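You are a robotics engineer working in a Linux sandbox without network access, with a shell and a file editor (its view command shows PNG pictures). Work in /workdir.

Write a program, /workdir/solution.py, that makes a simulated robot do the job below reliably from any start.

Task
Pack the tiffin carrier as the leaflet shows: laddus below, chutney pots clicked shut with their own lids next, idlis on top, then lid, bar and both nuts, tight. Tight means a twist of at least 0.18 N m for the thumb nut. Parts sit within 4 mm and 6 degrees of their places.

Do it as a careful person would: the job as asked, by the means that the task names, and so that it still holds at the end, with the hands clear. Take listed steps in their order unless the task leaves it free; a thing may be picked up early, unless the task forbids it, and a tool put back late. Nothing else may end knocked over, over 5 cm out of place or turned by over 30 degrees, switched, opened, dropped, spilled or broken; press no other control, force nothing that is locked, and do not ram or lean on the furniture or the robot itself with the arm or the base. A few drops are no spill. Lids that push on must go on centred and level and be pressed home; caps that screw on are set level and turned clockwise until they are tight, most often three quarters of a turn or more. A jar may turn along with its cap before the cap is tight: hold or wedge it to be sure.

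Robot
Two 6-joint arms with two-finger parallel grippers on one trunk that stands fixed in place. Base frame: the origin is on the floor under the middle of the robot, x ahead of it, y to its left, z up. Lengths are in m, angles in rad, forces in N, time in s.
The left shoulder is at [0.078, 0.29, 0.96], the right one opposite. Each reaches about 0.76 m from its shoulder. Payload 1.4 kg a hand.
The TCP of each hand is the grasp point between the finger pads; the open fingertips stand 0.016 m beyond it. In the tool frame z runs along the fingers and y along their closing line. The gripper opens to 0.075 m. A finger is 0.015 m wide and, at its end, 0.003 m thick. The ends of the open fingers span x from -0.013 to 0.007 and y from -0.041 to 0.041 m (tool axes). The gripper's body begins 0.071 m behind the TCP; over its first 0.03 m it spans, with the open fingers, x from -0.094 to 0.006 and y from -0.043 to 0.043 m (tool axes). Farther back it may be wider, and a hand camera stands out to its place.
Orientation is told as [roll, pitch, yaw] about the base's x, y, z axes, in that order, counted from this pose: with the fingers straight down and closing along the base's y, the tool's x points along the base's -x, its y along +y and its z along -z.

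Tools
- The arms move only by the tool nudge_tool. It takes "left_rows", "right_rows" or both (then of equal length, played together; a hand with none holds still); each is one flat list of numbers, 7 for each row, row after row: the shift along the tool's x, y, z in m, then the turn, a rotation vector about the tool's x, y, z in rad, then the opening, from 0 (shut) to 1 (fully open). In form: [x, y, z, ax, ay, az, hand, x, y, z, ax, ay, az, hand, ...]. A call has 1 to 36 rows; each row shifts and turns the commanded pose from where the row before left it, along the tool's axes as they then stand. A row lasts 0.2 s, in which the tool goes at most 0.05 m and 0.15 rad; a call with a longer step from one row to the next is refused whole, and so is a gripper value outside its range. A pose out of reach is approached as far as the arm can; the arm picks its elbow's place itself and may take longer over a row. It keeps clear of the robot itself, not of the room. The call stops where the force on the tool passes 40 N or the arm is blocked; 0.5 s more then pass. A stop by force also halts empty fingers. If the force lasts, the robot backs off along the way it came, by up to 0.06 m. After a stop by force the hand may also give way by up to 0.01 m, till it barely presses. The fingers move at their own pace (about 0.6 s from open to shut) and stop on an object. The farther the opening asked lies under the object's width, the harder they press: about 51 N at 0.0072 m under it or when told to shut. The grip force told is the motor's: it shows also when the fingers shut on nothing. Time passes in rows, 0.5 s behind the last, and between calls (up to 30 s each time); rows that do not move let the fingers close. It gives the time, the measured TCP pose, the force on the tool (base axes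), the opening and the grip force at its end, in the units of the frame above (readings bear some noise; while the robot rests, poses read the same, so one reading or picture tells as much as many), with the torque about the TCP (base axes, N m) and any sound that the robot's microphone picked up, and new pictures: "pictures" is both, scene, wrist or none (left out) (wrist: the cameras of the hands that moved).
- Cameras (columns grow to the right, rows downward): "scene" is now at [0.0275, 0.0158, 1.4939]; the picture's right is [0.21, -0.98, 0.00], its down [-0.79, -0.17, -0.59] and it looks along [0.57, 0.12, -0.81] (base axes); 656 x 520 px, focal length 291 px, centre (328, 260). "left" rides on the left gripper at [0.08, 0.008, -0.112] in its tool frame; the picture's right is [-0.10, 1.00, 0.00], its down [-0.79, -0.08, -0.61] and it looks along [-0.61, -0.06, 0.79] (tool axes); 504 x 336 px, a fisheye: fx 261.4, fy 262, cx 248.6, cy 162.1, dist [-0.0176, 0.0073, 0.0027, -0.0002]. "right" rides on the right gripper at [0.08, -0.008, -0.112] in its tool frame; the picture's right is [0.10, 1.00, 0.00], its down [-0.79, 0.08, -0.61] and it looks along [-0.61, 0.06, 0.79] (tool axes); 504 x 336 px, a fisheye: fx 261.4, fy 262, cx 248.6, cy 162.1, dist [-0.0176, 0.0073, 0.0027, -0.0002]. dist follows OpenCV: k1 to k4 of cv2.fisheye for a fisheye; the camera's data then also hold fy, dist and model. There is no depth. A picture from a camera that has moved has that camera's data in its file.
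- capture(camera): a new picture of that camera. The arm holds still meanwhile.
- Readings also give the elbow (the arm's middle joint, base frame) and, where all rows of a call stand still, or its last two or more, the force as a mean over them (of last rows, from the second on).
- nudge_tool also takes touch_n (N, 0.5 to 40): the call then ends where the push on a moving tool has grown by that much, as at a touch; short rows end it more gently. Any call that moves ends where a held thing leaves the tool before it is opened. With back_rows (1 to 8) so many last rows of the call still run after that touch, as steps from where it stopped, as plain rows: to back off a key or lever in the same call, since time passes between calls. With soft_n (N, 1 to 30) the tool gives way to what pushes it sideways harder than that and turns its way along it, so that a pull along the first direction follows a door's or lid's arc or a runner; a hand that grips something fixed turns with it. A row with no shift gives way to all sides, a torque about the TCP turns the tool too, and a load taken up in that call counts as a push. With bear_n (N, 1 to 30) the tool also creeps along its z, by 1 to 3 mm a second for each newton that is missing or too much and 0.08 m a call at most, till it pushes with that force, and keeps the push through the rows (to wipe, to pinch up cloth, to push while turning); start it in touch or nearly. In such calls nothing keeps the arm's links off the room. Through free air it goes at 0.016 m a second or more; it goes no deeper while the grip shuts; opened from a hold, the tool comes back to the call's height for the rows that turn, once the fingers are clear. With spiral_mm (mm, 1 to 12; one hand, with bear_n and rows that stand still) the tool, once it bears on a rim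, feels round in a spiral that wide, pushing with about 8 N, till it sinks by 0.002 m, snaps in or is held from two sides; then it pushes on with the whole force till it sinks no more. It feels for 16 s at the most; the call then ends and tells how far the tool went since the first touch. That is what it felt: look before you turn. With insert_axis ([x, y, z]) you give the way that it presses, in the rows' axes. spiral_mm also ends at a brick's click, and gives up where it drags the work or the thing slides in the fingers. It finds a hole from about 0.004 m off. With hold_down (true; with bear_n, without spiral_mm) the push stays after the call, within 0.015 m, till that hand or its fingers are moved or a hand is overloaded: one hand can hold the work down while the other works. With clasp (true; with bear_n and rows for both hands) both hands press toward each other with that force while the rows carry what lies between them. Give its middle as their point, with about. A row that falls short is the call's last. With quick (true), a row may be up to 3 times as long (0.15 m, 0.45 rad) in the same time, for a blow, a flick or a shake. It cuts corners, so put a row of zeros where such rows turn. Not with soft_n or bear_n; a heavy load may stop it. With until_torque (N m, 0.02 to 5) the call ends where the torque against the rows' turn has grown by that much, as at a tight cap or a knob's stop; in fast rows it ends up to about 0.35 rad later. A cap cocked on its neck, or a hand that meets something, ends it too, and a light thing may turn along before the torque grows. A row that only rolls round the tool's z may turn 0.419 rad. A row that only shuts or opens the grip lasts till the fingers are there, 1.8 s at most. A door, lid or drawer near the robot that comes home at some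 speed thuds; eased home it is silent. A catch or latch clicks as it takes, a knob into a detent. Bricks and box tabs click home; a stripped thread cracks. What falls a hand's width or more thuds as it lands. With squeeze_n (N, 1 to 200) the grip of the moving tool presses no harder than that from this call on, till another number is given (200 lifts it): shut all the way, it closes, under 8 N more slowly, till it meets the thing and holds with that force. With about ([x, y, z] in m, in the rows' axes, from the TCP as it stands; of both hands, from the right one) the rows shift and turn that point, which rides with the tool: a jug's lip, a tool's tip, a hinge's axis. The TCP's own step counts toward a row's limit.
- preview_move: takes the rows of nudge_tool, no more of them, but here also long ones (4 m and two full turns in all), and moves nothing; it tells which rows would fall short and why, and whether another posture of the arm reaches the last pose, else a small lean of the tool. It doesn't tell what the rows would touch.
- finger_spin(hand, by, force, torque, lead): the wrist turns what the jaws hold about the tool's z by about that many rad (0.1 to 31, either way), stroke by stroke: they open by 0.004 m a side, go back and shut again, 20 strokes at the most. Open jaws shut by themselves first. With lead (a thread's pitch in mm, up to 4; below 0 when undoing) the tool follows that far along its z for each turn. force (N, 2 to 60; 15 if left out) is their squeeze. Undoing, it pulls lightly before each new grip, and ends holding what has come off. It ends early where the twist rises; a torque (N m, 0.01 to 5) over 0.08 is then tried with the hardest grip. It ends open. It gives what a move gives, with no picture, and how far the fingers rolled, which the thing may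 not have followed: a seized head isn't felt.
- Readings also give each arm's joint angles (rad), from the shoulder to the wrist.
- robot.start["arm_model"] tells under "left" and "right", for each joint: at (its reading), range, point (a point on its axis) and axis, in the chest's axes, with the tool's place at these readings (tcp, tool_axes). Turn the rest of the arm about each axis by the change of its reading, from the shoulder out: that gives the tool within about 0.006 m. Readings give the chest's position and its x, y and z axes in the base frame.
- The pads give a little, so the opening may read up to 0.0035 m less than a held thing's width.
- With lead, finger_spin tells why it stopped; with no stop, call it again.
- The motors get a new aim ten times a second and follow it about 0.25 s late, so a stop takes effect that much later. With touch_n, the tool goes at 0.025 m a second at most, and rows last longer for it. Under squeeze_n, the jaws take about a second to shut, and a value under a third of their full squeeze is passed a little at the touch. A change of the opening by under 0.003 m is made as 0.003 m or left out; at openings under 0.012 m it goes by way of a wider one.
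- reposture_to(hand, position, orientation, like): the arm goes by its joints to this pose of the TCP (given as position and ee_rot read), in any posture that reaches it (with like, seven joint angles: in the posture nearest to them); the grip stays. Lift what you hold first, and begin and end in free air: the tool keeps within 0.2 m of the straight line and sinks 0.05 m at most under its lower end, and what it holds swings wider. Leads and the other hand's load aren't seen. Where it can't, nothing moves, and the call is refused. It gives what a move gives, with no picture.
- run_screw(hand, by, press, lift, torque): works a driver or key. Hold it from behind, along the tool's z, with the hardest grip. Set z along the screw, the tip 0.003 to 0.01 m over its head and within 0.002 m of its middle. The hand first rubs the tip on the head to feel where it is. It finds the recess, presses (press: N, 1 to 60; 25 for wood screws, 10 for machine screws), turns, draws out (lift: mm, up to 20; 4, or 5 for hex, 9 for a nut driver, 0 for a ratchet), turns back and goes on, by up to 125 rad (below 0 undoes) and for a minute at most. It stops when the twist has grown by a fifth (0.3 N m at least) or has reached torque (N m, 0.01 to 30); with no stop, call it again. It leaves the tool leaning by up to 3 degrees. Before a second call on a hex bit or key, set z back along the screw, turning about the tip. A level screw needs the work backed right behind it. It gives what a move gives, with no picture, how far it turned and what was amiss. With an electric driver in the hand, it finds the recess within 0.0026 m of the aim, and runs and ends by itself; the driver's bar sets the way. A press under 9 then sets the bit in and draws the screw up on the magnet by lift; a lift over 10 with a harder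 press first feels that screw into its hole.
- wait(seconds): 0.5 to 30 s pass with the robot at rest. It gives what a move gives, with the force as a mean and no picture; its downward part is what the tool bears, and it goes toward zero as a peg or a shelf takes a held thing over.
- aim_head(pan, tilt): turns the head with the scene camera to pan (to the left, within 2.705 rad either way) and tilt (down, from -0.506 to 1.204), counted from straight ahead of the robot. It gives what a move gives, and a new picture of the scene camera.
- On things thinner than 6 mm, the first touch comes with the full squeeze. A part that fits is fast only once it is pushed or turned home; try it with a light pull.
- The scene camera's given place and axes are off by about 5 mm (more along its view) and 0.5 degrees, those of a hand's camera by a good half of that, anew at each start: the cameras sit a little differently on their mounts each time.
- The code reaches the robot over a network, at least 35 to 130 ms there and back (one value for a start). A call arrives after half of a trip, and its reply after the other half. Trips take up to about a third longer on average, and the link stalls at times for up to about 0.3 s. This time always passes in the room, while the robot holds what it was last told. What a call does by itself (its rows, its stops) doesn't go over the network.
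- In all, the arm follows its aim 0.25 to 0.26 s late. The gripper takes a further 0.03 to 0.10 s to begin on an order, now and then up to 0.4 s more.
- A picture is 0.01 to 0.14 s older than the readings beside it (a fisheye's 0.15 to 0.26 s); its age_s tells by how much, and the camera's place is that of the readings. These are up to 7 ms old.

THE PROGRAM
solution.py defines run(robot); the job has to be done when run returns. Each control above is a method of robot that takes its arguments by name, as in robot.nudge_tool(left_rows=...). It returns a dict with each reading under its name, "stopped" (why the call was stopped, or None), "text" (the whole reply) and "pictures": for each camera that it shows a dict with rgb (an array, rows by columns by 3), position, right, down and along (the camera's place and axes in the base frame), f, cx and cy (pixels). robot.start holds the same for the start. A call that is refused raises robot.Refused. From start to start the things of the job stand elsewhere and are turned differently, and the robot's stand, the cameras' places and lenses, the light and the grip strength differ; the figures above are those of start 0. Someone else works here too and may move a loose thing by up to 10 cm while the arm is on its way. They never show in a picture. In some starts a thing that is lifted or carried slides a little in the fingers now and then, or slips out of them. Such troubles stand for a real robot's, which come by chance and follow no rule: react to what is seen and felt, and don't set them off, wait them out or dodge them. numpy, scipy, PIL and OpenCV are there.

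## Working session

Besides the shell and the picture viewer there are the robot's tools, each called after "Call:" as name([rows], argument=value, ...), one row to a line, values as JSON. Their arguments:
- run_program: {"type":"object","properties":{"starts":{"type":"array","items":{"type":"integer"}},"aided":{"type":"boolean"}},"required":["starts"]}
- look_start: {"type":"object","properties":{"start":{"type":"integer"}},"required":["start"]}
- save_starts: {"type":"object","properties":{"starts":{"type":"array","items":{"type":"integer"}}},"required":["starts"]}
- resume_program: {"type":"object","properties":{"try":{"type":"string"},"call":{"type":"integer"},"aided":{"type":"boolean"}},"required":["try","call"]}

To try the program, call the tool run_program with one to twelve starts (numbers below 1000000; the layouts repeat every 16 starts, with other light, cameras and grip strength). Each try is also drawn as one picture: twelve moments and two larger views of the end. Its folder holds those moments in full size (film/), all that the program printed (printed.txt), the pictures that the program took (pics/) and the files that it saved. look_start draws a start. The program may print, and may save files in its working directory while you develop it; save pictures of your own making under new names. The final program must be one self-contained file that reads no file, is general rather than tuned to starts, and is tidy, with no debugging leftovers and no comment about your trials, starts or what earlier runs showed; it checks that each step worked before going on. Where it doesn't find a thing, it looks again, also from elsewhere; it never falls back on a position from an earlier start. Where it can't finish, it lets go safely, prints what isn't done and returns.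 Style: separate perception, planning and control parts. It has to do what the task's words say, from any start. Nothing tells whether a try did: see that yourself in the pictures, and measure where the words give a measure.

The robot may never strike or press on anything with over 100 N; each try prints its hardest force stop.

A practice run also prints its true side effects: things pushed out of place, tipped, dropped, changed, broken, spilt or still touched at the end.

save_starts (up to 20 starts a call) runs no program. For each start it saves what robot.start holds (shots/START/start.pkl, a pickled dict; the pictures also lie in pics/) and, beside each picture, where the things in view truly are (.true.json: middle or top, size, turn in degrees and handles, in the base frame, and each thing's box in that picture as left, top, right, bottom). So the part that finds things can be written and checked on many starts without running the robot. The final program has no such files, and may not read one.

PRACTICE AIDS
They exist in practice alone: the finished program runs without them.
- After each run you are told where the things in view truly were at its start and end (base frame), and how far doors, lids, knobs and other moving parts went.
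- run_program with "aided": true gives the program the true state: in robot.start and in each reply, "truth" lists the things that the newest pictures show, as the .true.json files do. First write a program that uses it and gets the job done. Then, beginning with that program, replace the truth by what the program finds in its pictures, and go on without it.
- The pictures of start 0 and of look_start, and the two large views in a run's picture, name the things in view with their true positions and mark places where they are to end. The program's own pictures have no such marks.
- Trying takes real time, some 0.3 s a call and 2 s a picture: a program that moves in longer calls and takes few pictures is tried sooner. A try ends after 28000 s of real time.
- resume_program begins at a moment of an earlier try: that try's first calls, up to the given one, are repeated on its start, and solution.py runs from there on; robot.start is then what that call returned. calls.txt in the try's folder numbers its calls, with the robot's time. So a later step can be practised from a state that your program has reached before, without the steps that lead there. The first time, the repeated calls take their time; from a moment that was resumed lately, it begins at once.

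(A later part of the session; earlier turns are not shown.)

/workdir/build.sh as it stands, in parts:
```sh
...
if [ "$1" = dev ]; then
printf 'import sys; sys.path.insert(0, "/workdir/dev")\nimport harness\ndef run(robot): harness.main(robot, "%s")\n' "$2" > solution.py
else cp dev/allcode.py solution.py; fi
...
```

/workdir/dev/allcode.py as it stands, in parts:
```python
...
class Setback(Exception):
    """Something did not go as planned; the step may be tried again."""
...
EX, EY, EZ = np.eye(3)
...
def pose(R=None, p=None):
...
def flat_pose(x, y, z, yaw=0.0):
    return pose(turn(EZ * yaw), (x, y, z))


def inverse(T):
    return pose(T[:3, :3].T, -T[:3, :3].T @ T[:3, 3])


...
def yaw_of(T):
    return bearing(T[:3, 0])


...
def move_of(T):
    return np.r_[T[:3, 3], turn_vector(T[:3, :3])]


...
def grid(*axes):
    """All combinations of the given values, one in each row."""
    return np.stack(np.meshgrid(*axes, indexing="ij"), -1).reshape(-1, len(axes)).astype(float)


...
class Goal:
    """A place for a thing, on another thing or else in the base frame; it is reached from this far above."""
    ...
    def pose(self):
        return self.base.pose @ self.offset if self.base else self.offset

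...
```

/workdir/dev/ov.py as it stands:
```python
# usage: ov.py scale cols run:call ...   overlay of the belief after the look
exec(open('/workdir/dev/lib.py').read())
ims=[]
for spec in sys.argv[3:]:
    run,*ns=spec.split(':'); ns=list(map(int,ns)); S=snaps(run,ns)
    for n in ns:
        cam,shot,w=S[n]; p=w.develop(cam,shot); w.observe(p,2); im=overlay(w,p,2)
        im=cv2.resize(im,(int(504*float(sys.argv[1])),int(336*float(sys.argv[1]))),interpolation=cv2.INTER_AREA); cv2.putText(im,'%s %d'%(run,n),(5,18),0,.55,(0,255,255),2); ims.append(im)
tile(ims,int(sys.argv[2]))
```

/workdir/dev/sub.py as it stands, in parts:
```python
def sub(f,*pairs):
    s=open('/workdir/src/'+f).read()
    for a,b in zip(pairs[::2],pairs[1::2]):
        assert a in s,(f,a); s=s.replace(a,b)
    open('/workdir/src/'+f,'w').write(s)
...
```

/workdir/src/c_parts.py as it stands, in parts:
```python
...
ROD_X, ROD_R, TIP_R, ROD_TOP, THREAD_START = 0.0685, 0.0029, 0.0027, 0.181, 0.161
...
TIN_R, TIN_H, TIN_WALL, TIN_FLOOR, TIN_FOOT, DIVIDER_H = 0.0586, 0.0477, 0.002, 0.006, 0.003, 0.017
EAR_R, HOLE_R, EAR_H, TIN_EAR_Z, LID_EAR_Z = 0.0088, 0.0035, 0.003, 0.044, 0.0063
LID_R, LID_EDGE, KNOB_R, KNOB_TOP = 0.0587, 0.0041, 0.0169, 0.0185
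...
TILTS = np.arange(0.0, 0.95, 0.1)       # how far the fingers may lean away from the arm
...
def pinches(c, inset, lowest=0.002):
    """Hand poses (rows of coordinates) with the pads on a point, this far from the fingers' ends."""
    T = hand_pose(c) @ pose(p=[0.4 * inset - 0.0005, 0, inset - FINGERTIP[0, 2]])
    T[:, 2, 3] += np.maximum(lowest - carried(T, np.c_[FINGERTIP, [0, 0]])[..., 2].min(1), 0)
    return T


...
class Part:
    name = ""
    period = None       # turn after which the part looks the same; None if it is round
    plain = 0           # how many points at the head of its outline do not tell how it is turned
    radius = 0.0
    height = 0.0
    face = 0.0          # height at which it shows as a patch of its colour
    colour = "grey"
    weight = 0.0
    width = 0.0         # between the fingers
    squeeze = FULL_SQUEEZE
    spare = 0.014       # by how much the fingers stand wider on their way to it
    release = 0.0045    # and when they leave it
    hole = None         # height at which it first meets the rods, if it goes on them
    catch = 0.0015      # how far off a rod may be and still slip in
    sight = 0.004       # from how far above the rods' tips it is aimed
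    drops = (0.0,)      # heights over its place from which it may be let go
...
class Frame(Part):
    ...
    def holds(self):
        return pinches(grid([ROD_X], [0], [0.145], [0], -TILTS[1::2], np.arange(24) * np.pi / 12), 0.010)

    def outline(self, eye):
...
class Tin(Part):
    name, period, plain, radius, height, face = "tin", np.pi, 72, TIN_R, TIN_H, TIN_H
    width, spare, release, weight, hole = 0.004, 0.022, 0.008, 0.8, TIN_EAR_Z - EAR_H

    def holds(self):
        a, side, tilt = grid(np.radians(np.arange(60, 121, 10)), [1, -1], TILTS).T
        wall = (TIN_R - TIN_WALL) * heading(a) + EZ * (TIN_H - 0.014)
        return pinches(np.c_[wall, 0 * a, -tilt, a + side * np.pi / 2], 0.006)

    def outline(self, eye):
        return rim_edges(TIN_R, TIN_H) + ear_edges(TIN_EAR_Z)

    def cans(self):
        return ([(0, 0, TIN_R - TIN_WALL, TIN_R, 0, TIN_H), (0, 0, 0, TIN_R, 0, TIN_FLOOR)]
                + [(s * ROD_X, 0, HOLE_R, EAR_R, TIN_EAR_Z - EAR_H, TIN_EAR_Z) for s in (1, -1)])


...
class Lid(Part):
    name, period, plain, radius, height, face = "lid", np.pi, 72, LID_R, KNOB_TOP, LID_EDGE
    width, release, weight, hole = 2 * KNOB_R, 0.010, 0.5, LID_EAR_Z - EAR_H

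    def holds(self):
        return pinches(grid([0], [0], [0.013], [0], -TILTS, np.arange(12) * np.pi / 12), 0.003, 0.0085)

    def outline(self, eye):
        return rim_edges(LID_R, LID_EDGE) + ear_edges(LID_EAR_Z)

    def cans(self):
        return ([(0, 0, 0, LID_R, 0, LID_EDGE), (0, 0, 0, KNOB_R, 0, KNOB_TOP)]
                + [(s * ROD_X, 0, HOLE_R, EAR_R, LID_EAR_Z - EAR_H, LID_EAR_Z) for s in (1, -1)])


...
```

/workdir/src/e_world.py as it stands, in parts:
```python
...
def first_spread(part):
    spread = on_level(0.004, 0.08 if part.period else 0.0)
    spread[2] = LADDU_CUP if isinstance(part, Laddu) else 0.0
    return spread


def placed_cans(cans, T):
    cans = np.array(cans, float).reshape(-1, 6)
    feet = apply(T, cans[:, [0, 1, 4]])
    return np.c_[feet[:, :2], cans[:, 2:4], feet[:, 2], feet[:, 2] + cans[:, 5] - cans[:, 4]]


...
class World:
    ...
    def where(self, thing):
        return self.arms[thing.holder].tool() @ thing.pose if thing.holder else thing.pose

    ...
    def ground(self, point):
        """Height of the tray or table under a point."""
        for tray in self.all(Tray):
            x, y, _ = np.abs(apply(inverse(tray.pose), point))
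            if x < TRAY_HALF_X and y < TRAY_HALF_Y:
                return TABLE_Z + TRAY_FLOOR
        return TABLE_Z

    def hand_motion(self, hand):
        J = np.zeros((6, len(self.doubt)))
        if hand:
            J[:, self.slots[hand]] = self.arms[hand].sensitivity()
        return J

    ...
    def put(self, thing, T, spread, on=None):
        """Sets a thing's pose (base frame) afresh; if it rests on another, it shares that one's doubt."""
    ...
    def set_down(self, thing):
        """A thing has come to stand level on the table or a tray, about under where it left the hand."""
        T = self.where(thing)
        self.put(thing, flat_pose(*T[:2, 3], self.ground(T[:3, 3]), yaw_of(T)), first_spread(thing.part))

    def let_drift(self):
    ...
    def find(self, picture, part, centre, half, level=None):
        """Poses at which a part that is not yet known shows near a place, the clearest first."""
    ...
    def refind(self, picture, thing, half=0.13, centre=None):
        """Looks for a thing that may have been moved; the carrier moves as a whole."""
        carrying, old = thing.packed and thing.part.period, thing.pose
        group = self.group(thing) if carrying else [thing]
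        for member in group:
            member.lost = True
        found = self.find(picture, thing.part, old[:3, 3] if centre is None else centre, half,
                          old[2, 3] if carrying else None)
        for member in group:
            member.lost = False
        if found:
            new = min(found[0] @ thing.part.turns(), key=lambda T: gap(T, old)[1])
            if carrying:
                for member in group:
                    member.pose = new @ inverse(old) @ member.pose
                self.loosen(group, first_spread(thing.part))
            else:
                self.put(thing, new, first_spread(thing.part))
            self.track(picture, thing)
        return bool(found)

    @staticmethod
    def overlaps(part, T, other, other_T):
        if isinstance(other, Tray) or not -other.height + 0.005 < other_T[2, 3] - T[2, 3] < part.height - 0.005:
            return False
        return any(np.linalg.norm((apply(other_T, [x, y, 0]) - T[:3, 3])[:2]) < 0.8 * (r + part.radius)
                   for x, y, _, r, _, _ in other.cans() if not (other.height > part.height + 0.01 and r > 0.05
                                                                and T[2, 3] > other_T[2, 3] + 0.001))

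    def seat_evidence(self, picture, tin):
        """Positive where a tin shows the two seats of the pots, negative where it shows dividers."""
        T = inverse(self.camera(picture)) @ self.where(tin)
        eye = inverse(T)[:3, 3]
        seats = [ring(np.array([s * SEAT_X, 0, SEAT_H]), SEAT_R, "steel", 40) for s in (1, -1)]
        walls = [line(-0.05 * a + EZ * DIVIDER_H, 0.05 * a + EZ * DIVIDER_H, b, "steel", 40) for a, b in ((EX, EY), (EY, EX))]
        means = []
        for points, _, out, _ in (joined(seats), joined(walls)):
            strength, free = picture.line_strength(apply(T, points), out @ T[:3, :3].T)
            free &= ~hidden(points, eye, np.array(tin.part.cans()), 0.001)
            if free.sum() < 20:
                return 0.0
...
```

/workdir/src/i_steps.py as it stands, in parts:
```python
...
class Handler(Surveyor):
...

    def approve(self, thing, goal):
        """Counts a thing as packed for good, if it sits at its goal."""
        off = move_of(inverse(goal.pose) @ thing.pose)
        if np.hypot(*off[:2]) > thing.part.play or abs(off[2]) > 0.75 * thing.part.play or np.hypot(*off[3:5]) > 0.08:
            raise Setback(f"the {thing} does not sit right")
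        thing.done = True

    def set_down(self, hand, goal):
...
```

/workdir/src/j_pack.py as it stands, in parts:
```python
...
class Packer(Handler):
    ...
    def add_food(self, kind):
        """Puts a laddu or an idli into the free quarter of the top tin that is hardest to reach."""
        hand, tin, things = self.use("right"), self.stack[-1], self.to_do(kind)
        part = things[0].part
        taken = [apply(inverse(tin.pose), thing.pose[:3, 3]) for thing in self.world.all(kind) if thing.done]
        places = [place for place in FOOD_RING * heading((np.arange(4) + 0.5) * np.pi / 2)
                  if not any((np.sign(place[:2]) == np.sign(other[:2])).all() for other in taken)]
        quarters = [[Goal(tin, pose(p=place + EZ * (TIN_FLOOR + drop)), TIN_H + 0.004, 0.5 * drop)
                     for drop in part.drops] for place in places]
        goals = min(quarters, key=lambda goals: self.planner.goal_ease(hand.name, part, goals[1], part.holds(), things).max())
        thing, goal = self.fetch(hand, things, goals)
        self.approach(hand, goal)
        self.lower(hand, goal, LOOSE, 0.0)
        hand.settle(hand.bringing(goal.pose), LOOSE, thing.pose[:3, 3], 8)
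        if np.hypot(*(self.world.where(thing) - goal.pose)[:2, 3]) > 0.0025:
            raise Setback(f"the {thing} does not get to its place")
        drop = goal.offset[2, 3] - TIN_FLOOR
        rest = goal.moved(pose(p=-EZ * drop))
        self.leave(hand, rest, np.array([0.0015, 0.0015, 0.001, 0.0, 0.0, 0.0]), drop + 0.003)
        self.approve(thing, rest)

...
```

```bash
cd /workdir && python3 - <<'E'
import sys; sys.path.insert(0,'/workdir/dev')
from sub import *
sub('c_parts.py', '''        return pinches(grid([ROD_X], [0], [0.145], [0], -TILTS[1::2], np.arange(24) * np.pi / 12), 0.010)
''', '''        """On a rod, closing about along the line of the rods, so that it cannot swing between the pads."""
        yaws = np.radians(np.r_[-120:-59:15, 60:121:15])
        return pinches(grid([ROD_X], [0], [0.145], [0], -TILTS[1::2], yaws), 0.010)
''', '''    face = 0.0          # height at which it shows as a patch of its colour
''', '''    face = 0.0          # height at which it shows as a patch of its colour
    floor = None        # height at which a small thing would lie on it
''', '''    width, spare, release, weight, hole = 0.004, 0.022, 0.008, 0.8, TIN_EAR_Z - EAR_H
''', '''    width, spare, release, weight, hole, floor = 0.004, 0.022, 0.008, 0.8, TIN_EAR_Z - EAR_H, TIN_FLOOR
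''', '''    width, release, weight, hole = 2 * KNOB_R, 0.010, 0.5, LID_EAR_Z - EAR_H
''', '''    width, release, weight, hole, floor = 2 * KNOB_R, 0.010, 0.5, LID_EAR_Z - EAR_H, LID_EDGE
''')
sub('e_world.py', '''    def hand_motion(self, hand):''', '''    def deck(self, part):
        """The uppermost tin or lid of the carrier, if this part could have fallen onto it, and the height of its floor."""
        decks = [(thing, thing.pose[2, 3] + thing.part.floor) for thing in self.things
                 if thing.done and thing.part.floor and not part.period]
        return max(decks, key=lambda deck: deck[1], default=(None, None))

    def hand_motion(self, hand):''',
'''        """A thing has come to stand level on the table or a tray, about under where it left the hand."""
        T = self.where(thing)
        self.put(thing, flat_pose(*T[:2, 3], self.ground(T[:3, 3]), yaw_of(T)), first_spread(thing.part))
''', '''        """A thing has come to stand level, about under where it left the hand."""
        T, (deck, level) = self.where(thing), self.deck(thing.part)
        if not (deck and is_over(T, deck)):
            deck, level = None, self.ground(T[:3, 3])
        self.put(thing, flat_pose(*T[:2, 3], level, yaw_of(T)), first_spread(thing.part), deck)
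''', '''def placed_cans(cans, T):''', '''def is_over(T, thing):
    return np.hypot(*(T - thing.pose)[:2, 3]) < thing.part.radius


def placed_cans(cans, T):''',
'''        found = self.find(picture, thing.part, old[:3, 3] if centre is None else centre, half,
                          old[2, 3] if carrying else None)
        for member in group:
''', '''        found = self.find(picture, thing.part, old[:3, 3] if centre is None else centre, half,
                          old[2, 3] if carrying else None)
        deck, level = (None, None) if found else self.deck(thing.part)
        if deck:
            found = [T for T in self.find(picture, thing.part, deck.pose[:3, 3], deck.part.radius, level) if is_over(T, deck)]
        for member in group:
''', '''                self.put(thing, new, first_spread(thing.part))
            self.track''', '''                self.put(thing, new, first_spread(thing.part), deck)
            self.track''')
sub('i_steps.py', '''    def approve(self, thing, goal):
        """Counts a thing as packed for good, if it sits at its goal."""
        off = move_of(inverse(goal.pose) @ thing.pose)
        if np.hypot(*off[:2]) > thing.part.play or abs(off[2]) > 0.75 * thing.part.play or np.hypot(*off[3:5]) > 0.08:
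            raise Setback(f"the {thing} does not sit right")
        thing.done = True
''', '''    @staticmethod
    def sits_at(thing, goal):
        off, part = move_of(inverse(goal.pose) @ thing.pose), thing.part
        return (thing.sight == "seen" and np.hypot(*off[:2]) < part.play and abs(off[2]) < 0.75 * part.play
                and np.linalg.norm(off[3:6 if part.period else 5]) < 0.08)

    def approve(self, thing, goal):
        """Counts a thing as packed for good, if it is seen to sit at its goal."""
        if not self.sits_at(thing, goal):
            raise Setback(f"the {thing} does not sit right")
        thing.done = True
''')
sub('j_pack.py', '''        quarters = [[Goal(tin''', '''        if things[0].packed and any(self.sits_at(things[0], Goal(tin, pose(p=place + EZ * TIN_FLOOR), 0.0)) for place in places):
            things[0].done = True
            return
        quarters = [[Goal(tin''')
E
./build.sh dev steps; sed -n '/^\[27[0-9]\]/,/^\[30[0-9]\] CHECK/p' runs/027_start18/log.txt | grep -v "pulse " | cut -c1-190 | head -40; echo; sed -n '/^\[88\]/,/^\[99\]/p' runs/027_start18/log.txt | cut -c1-190
```

```text
[270] look r cam 0.6mm 0.10deg tra:100 fra:69 idl:100 redC:97 greC:98 gre:100 bar:84 pot:91
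[270]   APPROVE green pot [ 0.1  0.2  0.5  2.8 -1.5 -0. ] 1.00
[270] CHECKPOINT 11
[270] TRUE frame [365. -17.] -48.0| tin(1,0,z9,y-1) tin(0,0,z54,y0) laddu(-22,-23,z14,t2) laddu(-23,24,z14,t2) laddu(26,23,z15,t1) laddu(25,-22,z14,t2) pot(-26,-1,z60)
[270] STEP 12 the red pot
[271]   move r 27 [ 558. -348.  806.] err [-0.4 -0.3 -1.8] 0.3deg dq [-0.  7. -6.  4.  2.  1.] bend 0.66 F [-4.4, -0.5, -2.2] w 54.8
[272] look r cam 1.4mm 0.04deg tra:95 fra:77 idl:97 idl:93 idl:90 idl:90 greC:97 red:100 gre:100 bar:89 nut!0 nut:83(1.9,0.0)
[272]   settle True 0 pulses [ 1.1  2.1  0.   0.7 -5.   1.4] -> [ 1.1  2.1  0.   0.7 -5.   1.4]
[273]   move r 7 [ 556. -347.  772.] err [-2.2  0.8 -1.8] 0.1deg dq [  1.  -6.  20. -11.   0.   1.] bend 0.74 F [-8.3, 1.1, -0.8] w 54.8
[276]   settle True 3 pulses [ 2.2 -0.8  0.8 -0.1 -2.6 -0.3] -> [ 0.7 -0.2  0.3  6.2  3.5 -2. ]
[277] look r cam 0.5mm 0.03deg tra:73 fra:64 idl:90 idl:83 idl:87 idl:93 greC:100 red:100 bar:91 nut:100 nut:60 pot:68
[279]   move r 7 [ 556. -347.  803.] err [-2.3  0.7 -3.7] 0.6deg dq [ 2.  4.  6. -0.  1. -0.] bend 0.69 F [3.5, 0.0, -1.1] w 41.6
[280] look r cam 0.4mm 0.04deg tra:87 fra:66 idl:93 idl:90 idl:97 idl:93 redC:88 greC:100 red:96(0.2,0.2) gre:100 bar:100 nut:83
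[281]   move r 30 [385. -48. 882.] err [-2.  -1.5 -2.4] 0.6deg dq [-0.  3.  5.  3. -2.  1.] bend 1.16 F [0.8, 0.1, -1.7] w 41.3
[282] look r cam 0.3mm 0.06deg tra:100 fra:63 red:100(0.0,0.2) div:83 pot:95
[283]   settle True 1 pulses [ 2.7  1.3  2.8  3.7 -8.8  0.4] -> [-0.2 -0.5 -0.1 -0.7  2.2 -1.6]
[284]   move r 9 [387. -46. 837.] err [0.  0.1 1.1] 0.3deg dq [ 0.  1. -6.  6.  1.  6.] bend 1.26 F [-0.1, -0.1, -1.6] w 41.3
[285] look r cam 0.7mm 0.05deg tra:100 fra:84 gre:71(0.9,0.2) div:70 pot:79
[287]   settle True 2 pulses [-0.3  0.  -2.7  3.1 -1.5  5.2] -> [ 0.3 -0.  -0.5  5.7 -4.7 -0.6]
[288]   move r 4 [387. -46. 831.] err [0.5 0.4 4.3] 0.1deg dq [ -0.  -2. -14.  18.  -1.  -0.] bend 1.27 F [0.6, -0.1, 0.9] w 41.3
[288]   LEAVE red pot [ 0.6 -0.1  2.2  1.6  0.9 -0. ]
[288] the red pot does not go all the way down
[289]   move r 9 [388. -45. 881.] err [ 1.   0.7 -0.7] 0.2deg dq [ 0.  4. -4. -1.  2. -3.] bend 1.15 F [-0.6, -0.2, -2.0] w 41.3
[290]   move r 3 [388. -45. 886.] err [1.2 1.9 1.7] 0.5deg dq [ 2. -1. -5. -3.  0.  2.] bend 1.15 F [-0.6, -0.6, -1.3] w 41.3
[291] look r cam 0.4mm 0.04deg tra:100 fra:79 red:100(0.0,0.1) div:83 pot:97
[292]   settle True 1 pulses [-1.9 -1.7 -1.5 -6.1  9.5  0.4] -> [-0.1 -0.4  0.3 -0.2  0.2 -0.5]
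[293]   move r 9 [386. -46. 835.] err [-1.   0.2 -0.7] 0.4deg dq [ 3.  5. -5.  7.  2.  3.] bend 1.26 F [-0.7, -0.7, -1.6] w 41.3
[294] look r cam 0.8mm 0.07deg tra:100 fra:93 gre:88 div:69 pot:83
[297]   settle True 3 pulses [ 0.8  0.7 -0.4  6.6 -5.1  1.6] -> [ 0.6  0.6 -0.   6.6 -5.2  2.3]
[298]   move r 4 [388. -46. 830.] err [0.7 0.5 3.7] 0.1deg dq [ -0.  -3. -10.  12.  -1.   0.] bend 1.27 F [2.8, 2.2, 1.4] w 41.3
[298]   LEAVE red pot [ 0.8 -0.4  1.7  0.  -1.4 -0.7]
[301]   move r 10 [388. -45. 888.] err [0.7 1.  2.5] 0.5deg dq [ 1. -4. -4.  1.  2. -2.] bend 1.14 F [-0.5, 0.1, -0.9] w 47.5
[302] look r cam 0.1mm 0.05deg tra:100 fra:70 red:100(1.4,0.0) gre:75 div:81 pot:93
[302]   APPROVE red pot [ 0.8 -0.3  1.   0.7 -0.2  0. ] 1.00
[302] CHECKPOINT 12

[88]      pulse [ 0.   0.  -4.2 -4.4 -1.6 -2.1] got [  0.4  -0.8 -10.   -1.9  -1.1  -0.1]
[89]      pulse [0.  3.6 0.  4.1 0.  0. ] got [ 0.9  0.7  0.2  3.2  0.2 -1.2]
[89]   settle True 2 pulses [ 2.6  0.1  0.8  3.1 -8.2 -2.4] -> [-0.7 -0.2 -1.1  2.9  0.3 -1. ]
[90] look l cam 0.9mm 0.06deg tra:96 fra:88 pot:89 div:69 lid:100
[92]   move l 7 [456. 361. 823.] err [ 2.3 -0.   0.5] 0.5deg dq [ 0.  0. -3. -6. -1.  1.] bend 1.37 F [1.1, 0.0, -1.5] w 3.8
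[93] look l cam 0.2mm 0.08deg tra:100 fra:83 div:96 pot:91 div:90(4.2,4.2) lid:100
[93] the left hand finds no clear way
[94]   move l 32 [320. -14. 949.] err [-0.2 -0.3 -0.7] 0.4deg dq [  0.   9. -11.   9.  -0.   2.] bend 0.89 F [1.7, -1.7, -1.8] w 3.2
[95] look l cam 0.5mm 0.10deg tra:100 fra:84 div:89 div:55(0.1,0.0)
[96]   move l 13 [390.  26. 939.] err [ 0.3 -0.3 -0.3] 0.3deg dq [ 2. -1.  3. -4.  5.  3.] bend 0.79 F [-0.5, 0.5, -3.0] w 3.2
[97] look l cam 0.6mm 0.12deg fra:97 lad:84 div:83 div:84(6.1,1.4)
[98]      pulse [  0.  -12.3   0.    5.2  -8.6  -4.4] got [ -0.2 -21.4  -0.6   1.4 -10.5  -4. ]
[99]      pulse [-1.5  9.1  0.   4.7  0.   0. ] got [-2.2  0.9  0.8  3.5 -0.4 -0.1]
```

```bash
cd /workdir && for s in 19 20; do echo == $s; sed -n '/STEP 15/,/STEP 16/p' runs/027_start$s/log.txt | grep -v "pulse \|  move" | cut -c1-170 | head -70; done
```

```text
== 19
[356] STEP 15 the top tin
[359] look l cam 0.8mm 0.08deg tra:100 fra:71(2.9,0.9) greC:100(3.2,0.9) bar!14 pot:54(2.9,0.9) div:87
[359]   settle True 0 pulses [-0.3  0.4  0.  -1.7 -1.4  4.3] -> [-0.3  0.4  0.  -1.7 -1.4  4.3]
[362]   settle True 2 pulses [-2.9 -0.4 -4.7  3.9 12.  -6.4] -> [ 0.2 -0.4 -0.5  6.1 -3.8  2.7]
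[363] look l cam 1.2mm 0.08deg tra:100 pot:76(0.8,0.1) div:73
[366] look l cam 0.3mm 0.07deg tra:100 fra:81(1.0,0.1) greC:100(1.0,0.3) pot:52(1.0,0.1) div:75(1.0,1.0)
[368] look l cam 0.5mm 0.06deg redC:88(2.3,1.4) greC:83(3.3,1.4) pot:77(2.7,1.4) div:81(0.6,0.6)
[370] look l cam 0.1mm 0.02deg redC:94(1.1,0.5) greC:93 div:79(0.1,0.2)
[372] look l cam 0.0mm 0.00deg div:77(0.2,0.3)
[372]   settle True 0 pulses [ 0.4  1.1 -1.5  4.8 -4.2  1.8] -> [ 0.4  1.1 -1.5  4.8 -4.2  1.8]
[374] look l cam 0.0mm 0.00deg div:78(0.3,0.4)
[376]   settle True 2 pulses [ 0.6 -0.7  0.4  2.3 -6.5  0.3] -> [-0.4  0.5 -0.2  7.6 -2.6 -0.4]
[377] look l cam 0.0mm 0.00deg div:75(0.2,0.1)
[378]   settle True 1 pulses [-0.5  0.6 -0.   5.7 -1.2 -0.9] -> [-0.4  0.5 -0.1  5.7 -1.3 -0.9]
[379] look l cam 0.0mm 0.00deg div:76(0.1,0.1)
[380]   DIP divided tin [ 0.3  0.1 -3.8] frame unseen 0.88
[381] look l cam 0.0mm 0.00deg div:83(0.8,0.5)
[383] look l cam 0.0mm 0.00deg div:78(0.4,0.2)
[386] look l cam 0.0mm 0.00deg div:77(0.5,0.4)
[389]   settle True 3 pulses [ 0.7  0.8 -2.2  4.3  1.5  5.3] -> [ 0.3 -0.1 -1.  -3.7  5.2 -1.1]
[390] look l cam 0.0mm 0.00deg div:77(0.4,0.2)
[391]   DIP divided tin [-0.1 -0.2 -2.2] frame unseen 0.00
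[392] look l cam 0.0mm 0.00deg div:77(0.2,0.4)
[395] look l cam 0.0mm 0.00deg div:74(0.2,0.2)
[397]   settle True 2 pulses [-0.3  0.4 -1.8  3.2  2.2 -2.3] -> [ 0.5 -0.  -0.1 -1.6  2.4  5.2]
[398] look l cam 0.0mm 0.00deg div:75(0.5,0.4)
[399]   DIP divided tin [-0.7 -0.6 -0.9] frame unseen 0.00
[400] look l cam 0.0mm 0.00deg div:74(0.1,0.2)
[403] look l cam 0.0mm 0.00deg div:71(0.4,0.4)
[407]   settle True 4 pulses [-0.4  0.6  2.1 -1.2 -8.7  3.9] -> [ -0.    0.2   0.6   4.6 -11.7  -0. ]
[408] look l cam 0.0mm 0.00deg div:76(0.3,0.4)
[409]   DIP divided tin [-0.4  0.1 -1.6] frame unseen 0.00
[410] look l cam 0.0mm 0.00deg div:74(0.4,0.2)
[411] the divided tin does not go onto the rods
[414] look l cam 0.1mm 0.02deg redC:89(2.0,0.6) greC:81(1.6,0.6) pot:81(1.8,0.6) div:83(0.7,0.6)
[416] look l cam 0.0mm 0.00deg div:80(0.2,0.1)
[416]   settle True 0 pulses [ 0.2 -1.4  0.8  0.4 -2.3  0.2] -> [ 0.2 -1.4  0.8  0.4 -2.3  0.2]
[418] look l cam 0.0mm 0.00deg div:76(0.2,0.1)
[419]   DIP divided tin [-0.6 -0.7 -7.9] frame unseen 0.75
[420] look l cam 0.0mm 0.00deg div:81(0.5,0.4)
[422] look l cam 0.6mm 0.09deg fra:69(0.9,0.5) idl!33 div:77(0.1,0.2)
[423]   settle True 1 pulses [ 0.3  0.2 -1.6  3.3 -1.9 -6.8] -> [ 0.2 -0.  -0.8  1.2 -2.4 -3.8]
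[424]   LEAVE divided tin [-1.4 -0.3 -0.  -2.5  6.   2.2]
[428] look l cam 0.9mm 0.08deg tra:100 fra:90(0.9,0.0) idl:100 idl:100 bar:84 div:89
[428]   APPROVE divided tin [-0.2 -0.6 -0.4 -7.   3.2 -6.3] 0.89
[428] CHECKPOINT 15
[428] TRUE frame [367. -54.] 130.0| tin(1,0,z9,y0) tin(1,-1,z54,y-1) tin(1,-1,z99,y-1) laddu(25,22,z13,t4) laddu(25,-23,z14,t4) laddu(-22,-21,z13,t5) pot(28,-1,z60) pot(-
[428] STEP 16 idli 1
== 20
[374] STEP 15 the top tin
[377] look l cam 0.5mm 0.12deg tra:100 fra:88(4.3,0.0) redC:100(4.2,0.1) greC:100(4.3,0.3) pot:65(4.3,0.0) div:89 div:52(4.3,0.0)
[377]   settle True 0 pulses [-2.7 -0.8  0.  -1.3  7.7 -5.2] -> [-2.7 -0.8  0.  -1.3  7.7 -5.2]
[378]   settle True 0 pulses [-0.2 -0.4 -0.5 -1.9  0.8  0. ] -> [-0.2 -0.4 -0.5 -1.9  0.8  0. ]
[379] look l cam 0.5mm 0.02deg tra:96 fra:89 pot:72 div:72
[382] look l cam 0.4mm 0.06deg tra:100 fra:86 idl:88 redC:91 pot:64 div:73(1.8,1.4) div:70
[384] look l cam 0.7mm 0.06deg redC:83(3.2,0.6) greC:77(3.8,0.6) pot:77(3.5,0.6) div:83(0.4,0.4)
[386] look l cam 0.4mm 0.11deg redC:88(0.8,0.9) greC:84 bar:92 div:66(0.7,0.4)
[388] look l cam 0.4mm 0.08deg tra:100 redC:68(5.8,0.8) pot:89(6.0,0.8) div:70(2.7,2.9)
[390] look l cam 0.0mm 0.00deg div:73(2.8,2.7)
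[391]   settle True 1 pulses [  1.   -0.5   0.5  -4.1 -34.3  22.1] -> [ -0.1  -0.5  -1.6  -0.1 -28.4  11.3]
[393] look l cam 0.0mm 0.00deg div:76(0.5,0.3)
[397]   settle True 4 pulses [-0.8 -1.5 -0.4  5.7 -5.  -0. ] -> [-0.4  0.5  0.9  7.  -7.3  1.2]
[398] look l cam 0.0mm 0.00deg div:79(0.2,0.1)
[400]   settle True 2 pulses [-0.5  0.5  0.8  7.1 -5.7 -0.1] -> [-0.1 -0.2  0.5 -1.4  0.4 -1.2]
[401] look l cam 0.0mm 0.00deg div:80(0.2,0.0)
[402]   DIP divided tin [-0.   0.8  0.5] frame unseen 0.55
[403] look l cam 0.0mm 0.00deg div:78(0.6,0.4)
[406] look l cam 0.0mm 0.00deg div:78(0.3,0.2)
[407]   settle True 1 pulses [-1.5 -1.5  1.1 -4.4 -1.2 -3.9] -> [-0.3 -0.6  0.5 -1.9 -2.7 -0.7]
[408] look l cam 0.0mm 0.00deg div:77(0.1,0.1)
[409]   DIP divided tin [1.9 0.4 0.4] frame unseen 0.89
[410] look l cam 0.0mm 0.00deg div:74(0.9,0.6)
[413] look l cam 0.0mm 0.00deg div:78(0.8,0.6)
[415]   settle True 2 pulses [-1.7 -1.  -0.  -1.3 -9.6 -4.9] -> [-0.3 -0.3 -1.  -4.9 -4.  -1.2]
[416] look l cam 0.0mm 0.00deg div:76(0.2,0.1)
[417]   DIP divided tin [-0.7 -0.6  0.1] frame unseen 1.00
[418] look l cam 0.0mm 0.00deg div:74(1.4,0.9)
[421] look l cam 0.0mm 0.00deg pot!31 div:78(1.0,0.6)
[423]   settle True 2 pulses [-0.8 -0.   2.1 -4.4 -7.9  5.3] -> [ -0.5  -0.4   0.6   1.7 -11.7  -5.3]
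[424] look l cam 0.0mm 0.00deg div:76(0.2,0.3)
[425]   DIP divided tin [-1.7  0.6  0.2] frame unseen 1.00
[426] look l cam 0.0mm 0.00deg div:74(1.0,0.9)
[427] the divided tin does not go onto the rods
[430] look l cam 0.4mm 0.02deg redC:81(6.0,1.0) greC:74(6.0,1.0) pot:83(5.6,1.0) div:79(1.5,0.8)
[432] look l cam 0.4mm 0.12deg redC:81(1.2,1.2) greC:94(0.8,1.1) bar:82 div:69(0.4,0.3)
[434] look l cam 0.0mm 0.00deg div:69(2.3,1.7)
[436] look l cam 0.0mm 0.00deg div:78(1.6,1.4)
[436]   settle True 0 pulses [ -0.1   0.3   1.3  -2.7 -21.8  13.2] -> [ -0.1   0.3   1.3  -2.7 -21.8  13.2]
[438] look l cam 0.0mm 0.00deg div:76(0.2,0.2)
[441]   settle True 3 pulses [ 0.  -0.5  3.6 -3.7 -6.9  3.3] -> [ 0.2  0.1 -0.1 -2.8  2.3  0.4]
[442] look l cam 0.0mm 0.00deg div:73(0.3,0.1)
[443]   DIP divided tin [-0.6 -0.8 -9.2] frame unseen 1.00
[444] look l cam 0.2mm 0.01deg pot:100(1.1,0.2) div:71(0.5,0.2)
[446] look l cam 0.6mm 0.06deg fra:67(1.1,0.2) div:79(0.5,0.3)
[446]   settle True 0 pulses [-0.2  0.6 -0.3  5.1  6.8  0.5] -> [-0.2  0.6 -0.3  5.1  6.8  0.5]
[447]   LEAVE divided tin [-0.7  0.8 -0.2  4.5  3.5  0.6]
[451] look l cam 1.0mm 0.19deg tra:100 fra:81 idl:93 idl:100 bar:88 div:97
[451]   APPROVE divided tin [-0.2 -0.5 -0.1 -2.6  3.8 -3. ] 0.97
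[451] CHECKPOINT 15
[451] TRUE frame [373. -41.] -50.0| tin(1,0,z9,y1) tin(1,1,z54,y1) tin(1,1,z99,y0) laddu(-28,-21,z5,t31) laddu(-29,19,z9,t18) laddu(19,26,z10,t13) laddu(20,-25,z8,t21) po
[451] STEP 16 idli 1
```

```bash
cd /workdir && export OMP_NUM_THREADS=1 OPENBLAS_NUM_THREADS=1 && cat dev/jolts.py dev/food3.py dev/moved.py; python3 dev/food3.py 027_start18 027_start19 027_start20 027_start21 027_start23 027_start24 027_start32
```

```text
exec(open('/workdir/dev/lib.py').read())
import re
# true moves of the frame (>=1.9 mm or 2 deg) after the laddus
for d in sorted(glob.glob('/workdir/runs/%s*'%sys.argv[1])):
    log = open(d + '/log.txt').read(); st = [(int(a),int(b)) for a, b in re.findall(r'\[(\d+)\] STEP (\d+)', log)]; last=None; out=[]
    for n, name, kw, r in stream(d + '/calls.pkl'):
        s=max([b for a,b in st if a<n],default=0)
        for x in r.get('truth') or []:
            if x['name']=='tiffin frame' and s>=6:
                p=np.array([*x['centre'][:2],np.radians(x['yaw'])*.055])*1e3
                if last is None: last=p; ln=n
                if np.linalg.norm(p-last)>1.9: out.append('s%d/%d-%d(%.0f,%.0f,%.0fd)'%(s,ln,n,*(p-last)[:2],(p-last)[2]/.96)); last=p
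                ln=n
    print(d[-7:],' '.join(out[:14]))
exec(open('/workdir/dev/lib.py').read())
import re
# true offsets of the food from its place in its tin, at the last picture that lists it; believed offset at APPROVE
for run in sys.argv[1:]:
    log = open(rundir(run) + '/log.txt').read(); cks = {int(b): int(a) for a, b in re.findall(r'\[(\d+)\] CHECKPOINT (\d+)', log)}
    hist = {}
    for n, name, kw, r in stream(rundir(run) + '/calls.pkl'):
        T = r.get('truth') or []
        for x in T:
            if x['name'] in ('laddu', 'idli'):
                c = np.array(x['centre']); tins = [t for t in T if t['name'] == 'divided tin' and np.hypot(*(np.array(t['centre']) - c)[:2]) < .05 and 0 < c[2] - t['foot_top_z'][0] < (.0245 if x['name']=='laddu' else .0185)]
                if tins:
                    t = tins[0]; p = apply(inverse(flat_pose(*t['centre'][:2], 0, np.radians(wrap(t['yaw'] + 40, 180) - 40))), c)[:2]
                    hist.setdefault((x['name'], *np.sign(p).astype(int)), []).append((n, (np.abs(p) - .023) * 1e3))
    print(run, ' '.join('%s[%.0f,%.0f>%.0f,%.0f@%d]' % (k[0][0], *v[min(1,len(v)-1)][1], *v[-1][1], v[-1][0]) for k, v in hist.items()))
# usage: moved.py run...   jumps of things in the truth while no hand is at them
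exec(open('/workdir/dev/lib.py').read())
for d in sum([sorted(glob.glob('/workdir/runs/%s*'%r)) for r in sys.argv[1:]],[]):
    last={}; out=[]; track=[]
    for n,name,kw,r in stream(d+'/calls.pkl'):
        if 'left_position' in r: track.append((n,np.array([r['left_position'],r['right_position']])))
        for x in r.get('truth') or []:
            key=x.get('id',x['name']); c=np.array(x['centre'])
            same=[y for y in r['truth'] if y['name']==x['name']]
            olds=last.setdefault(x['name'],[])
            if olds and min(np.linalg.norm(c-o[1]) for o in olds)>0.006 and c[2]<0.85 and np.linalg.norm(track[-1][1]-c,axis=1).min()>0.03:
                o=min(olds,key=lambda o:np.linalg.norm(c-o[1]))
                if n>60 and x['foot_top_z'][0]<0.7475: out.append('%d %s %s->%s t%s'%(n,x['name'],(o[1]*1e3).round()[:2],(c*1e3).round()[:2],x['tilt']))
            olds[:]=[o for o in olds if np.linalg.norm(c-o[1])>0.006]+[(n,c)]
    print(d[-11:],'; '.join(out)[:600])
027_start18 l[2,0>-1,-1@905] l[0,1>3,1@905] l[-0,1>2,0@905] l[1,-0>-2,-1@905] i[1,-1>-0,-1@905] i[0,-1>-0,-1@905] i[2,0>1,0@905] i[-0,1>0,1@905]
027_start19 l[-1,-0>-0,-1@1042] l[2,-1>1,0@1042] l[-1,1>-0,-0@248] l[1,1>0,-2@1042] i[2,-1>2,-0@1042] i[1,-0>1,1@1042] i[0,1>0,1@560] i[-0,1>-1,0@1042]
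027_start20 l[-1,-2>-5,5@1097] l[2,-2>7,-2@1097] l[0,-2>-5,1@1097] l[-2,0>6,-4@1097] i[1,0>1,0@1097] i[0,-1>0,-1@1097] i[-1,0>1,0@1097] i[0,1>-0,0@1097]
027_start21 l[-0,-0>1,-0@929] l[0,-2>1,-2@929] l[-2,-0>-1,-1@929] l[0,-1>1,0@234] i[1,-1>1,-1@929] i[-0,1>-1,1@929] i[-0,-0>-1,1@929] i[1,-1>1,-1@929]
027_start23 l[0,-1>-1,-1@1585] l[-0,1>0,1@1585] l[0,-1>-0,-1@1585] l[-0,-1>-1,-1@1585] i[1,-0>2,-1@1585] i[2,1>1,1@1585] i[1,1>1,1@1585] i[1,-0>1,-0@1585]
027_start24 l[1,-1>4,-3@965] l[1,-1>1,-0@965] l[0,-1>4,-4@965] l[-2,-0>1,-1@965] i[1,-1>2,-1@965] i[0,-1>-0,-0@965] i[1,-0>2,-1@965] i[-0,-1>-1,-1@965]
027_start32 l[2,-0>1,-0@1022] l[-0,1>0,0@1022] l[1,-1>-0,-2@1022] l[0,-1>0,-1@1022] i[-1,0>-1,-0@1022] i[-2,-1>-2,-1@1022] i[1,-0>0,-1@1022] i[1,0>1,0@1022]
```

```bash
cd /workdir && export OMP_NUM_THREADS=1 OPENBLAS_NUM_THREADS=1 && python3 dev/jolts.py 027; sed -n '/^\[38[3-9]\]/p;/^\[39[0-1]\]/p;/^\[42[7-9]\]/p;/^\[43[0-6]\]/p' runs/027_start20/log.txt | cut -c1-170; python3 dev/ov.py 0.95 3 027_start20:384:386:388:390:430:432
```

```text
start17 
start18 s26/837-838(0,0,-2d)
start19 s26/925-926(0,0,-2d)
start20 s15/386-387(5,-6,0d) s15/388-389(-5,6,0d) s26/996-997(0,0,-2d) s26/1050-1051(0,1,-2d)
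start21 s26/877-878(0,1,-2d)
start23 s26/1521-1522(-1,0,-2d)
start24 s10/203-204(2,-3,0d) s10/205-206(-2,2,0d)
start32 
[383]   move l 21 [387.  -3. 947.] err [-0.9 -0.2 -0.6] 0.2deg dq [2. 0. 1. 1. 1. 3.] bend 0.90 F [3.2, -2.7, -0.6] w 3.6
[384] look l cam 0.7mm 0.06deg redC:83(3.2,0.6) greC:77(3.8,0.6) pot:77(3.5,0.6) div:83(0.4,0.4)
[385]   move l 16 [250. -83. 949.] err [ 0.1 -0.6  1.6] 0.4deg dq [-1. -3. -1. -1. -4. -4.] bend 1.04 F [-0.8, 0.5, -2.8] w 3.6
[386] look l cam 0.4mm 0.11deg redC:88(0.8,0.9) greC:84 bar:92 div:66(0.7,0.4)
[387]   move l 15 [362. -79. 956.] err [ -0.7 -12.4  14.5] 3.5deg dq [ 11.  -8. -36.  -9. -19.  -7.] bend 0.65 F [1.2, -4.4, 4.0] w 3.9
[388] look l cam 0.4mm 0.08deg tra:100 redC:68(5.8,0.8) pot:89(6.0,0.8) div:70(2.7,2.9)
[389]   move l 14 [323. -49. 938.] err [1.2 0.5 0.3] 0.5deg dq [-2.  1. -3.  1.  2.  6.] bend 0.97 F [4.2, -4.5, 1.8] w 3.6
[390] look l cam 0.0mm 0.00deg div:73(2.8,2.7)
[391]      pulse [ 0.  -2.   0.  -7.3  5.4 12.4] got [-0.6 -4.2 -0.2 -4.3  4.9 10.3]
[391]   settle True 1 pulses [  1.   -0.5   0.5  -4.1 -34.3  22.1] -> [ -0.1  -0.5  -1.6  -0.1 -28.4  11.3]
[427]   move l 8 [324. -49. 934.] err [ 0.8  0.5 -0.3] 0.1deg dq [-2.  2. -2.  1.  1. -0.] bend 1.07 F [3.0, -3.8, -0.2] w 3.6
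[427] the divided tin does not go onto the rods
[428]   move l 3 [324. -48. 937.] err [-0.7  0.9 -1.6] 0.3deg dq [-0.  0.  5. -0. -1. -0.] bend 1.06 F [-0.7, 2.3, -3.3] w 3.6
[429]   move l 14 [390. -10. 943.] err [-1.2 -0.3 -3.8] 0.6deg dq [ 2.  8.  1.  2. -2. -2.] bend 0.83 F [-0.7, -0.2, -3.1] w 3.6
[430] look l cam 0.4mm 0.02deg redC:81(6.0,1.0) greC:74(6.0,1.0) pot:83(5.6,1.0) div:79(1.5,0.8)
[431]   move l 16 [254. -90. 948.] err [0.4 0.5 0.9] 0.3deg dq [-1. -6.  6. -5.  0.  2.] bend 1.01 F [-0.4, -0.2, -2.4] w 3.6
[432] look l cam 0.4mm 0.12deg redC:81(1.2,1.2) greC:94(0.8,1.1) bar:82 div:69(0.4,0.3)
[433]   move l 14 [256. -10. 962.] err [ 2.6 -0.2 15.1] 2.1deg dq [ -1. -29. -18.  12.  12.   3.] bend 1.38 F [-1.4, 2.3, 2.3] w 3.6
[434] look l cam 0.0mm 0.00deg div:69(2.3,1.7)
[435]   move l 16 [318. -45. 937.] err [ 1.2  0.3 -0.1] 0.1deg dq [-2.  4. -7.  5. -0. -3.] bend 1.06 F [2.2, -0.8, -0.3] w 3.6
[436] look l cam 0.0mm 0.00deg div:78(1.6,1.4)
[436]   settle True 0 pulses [ -0.1   0.3   1.3  -2.7 -21.8  13.2] -> [ -0.1   0.3   1.3  -2.7 -21.8  13.2]
```

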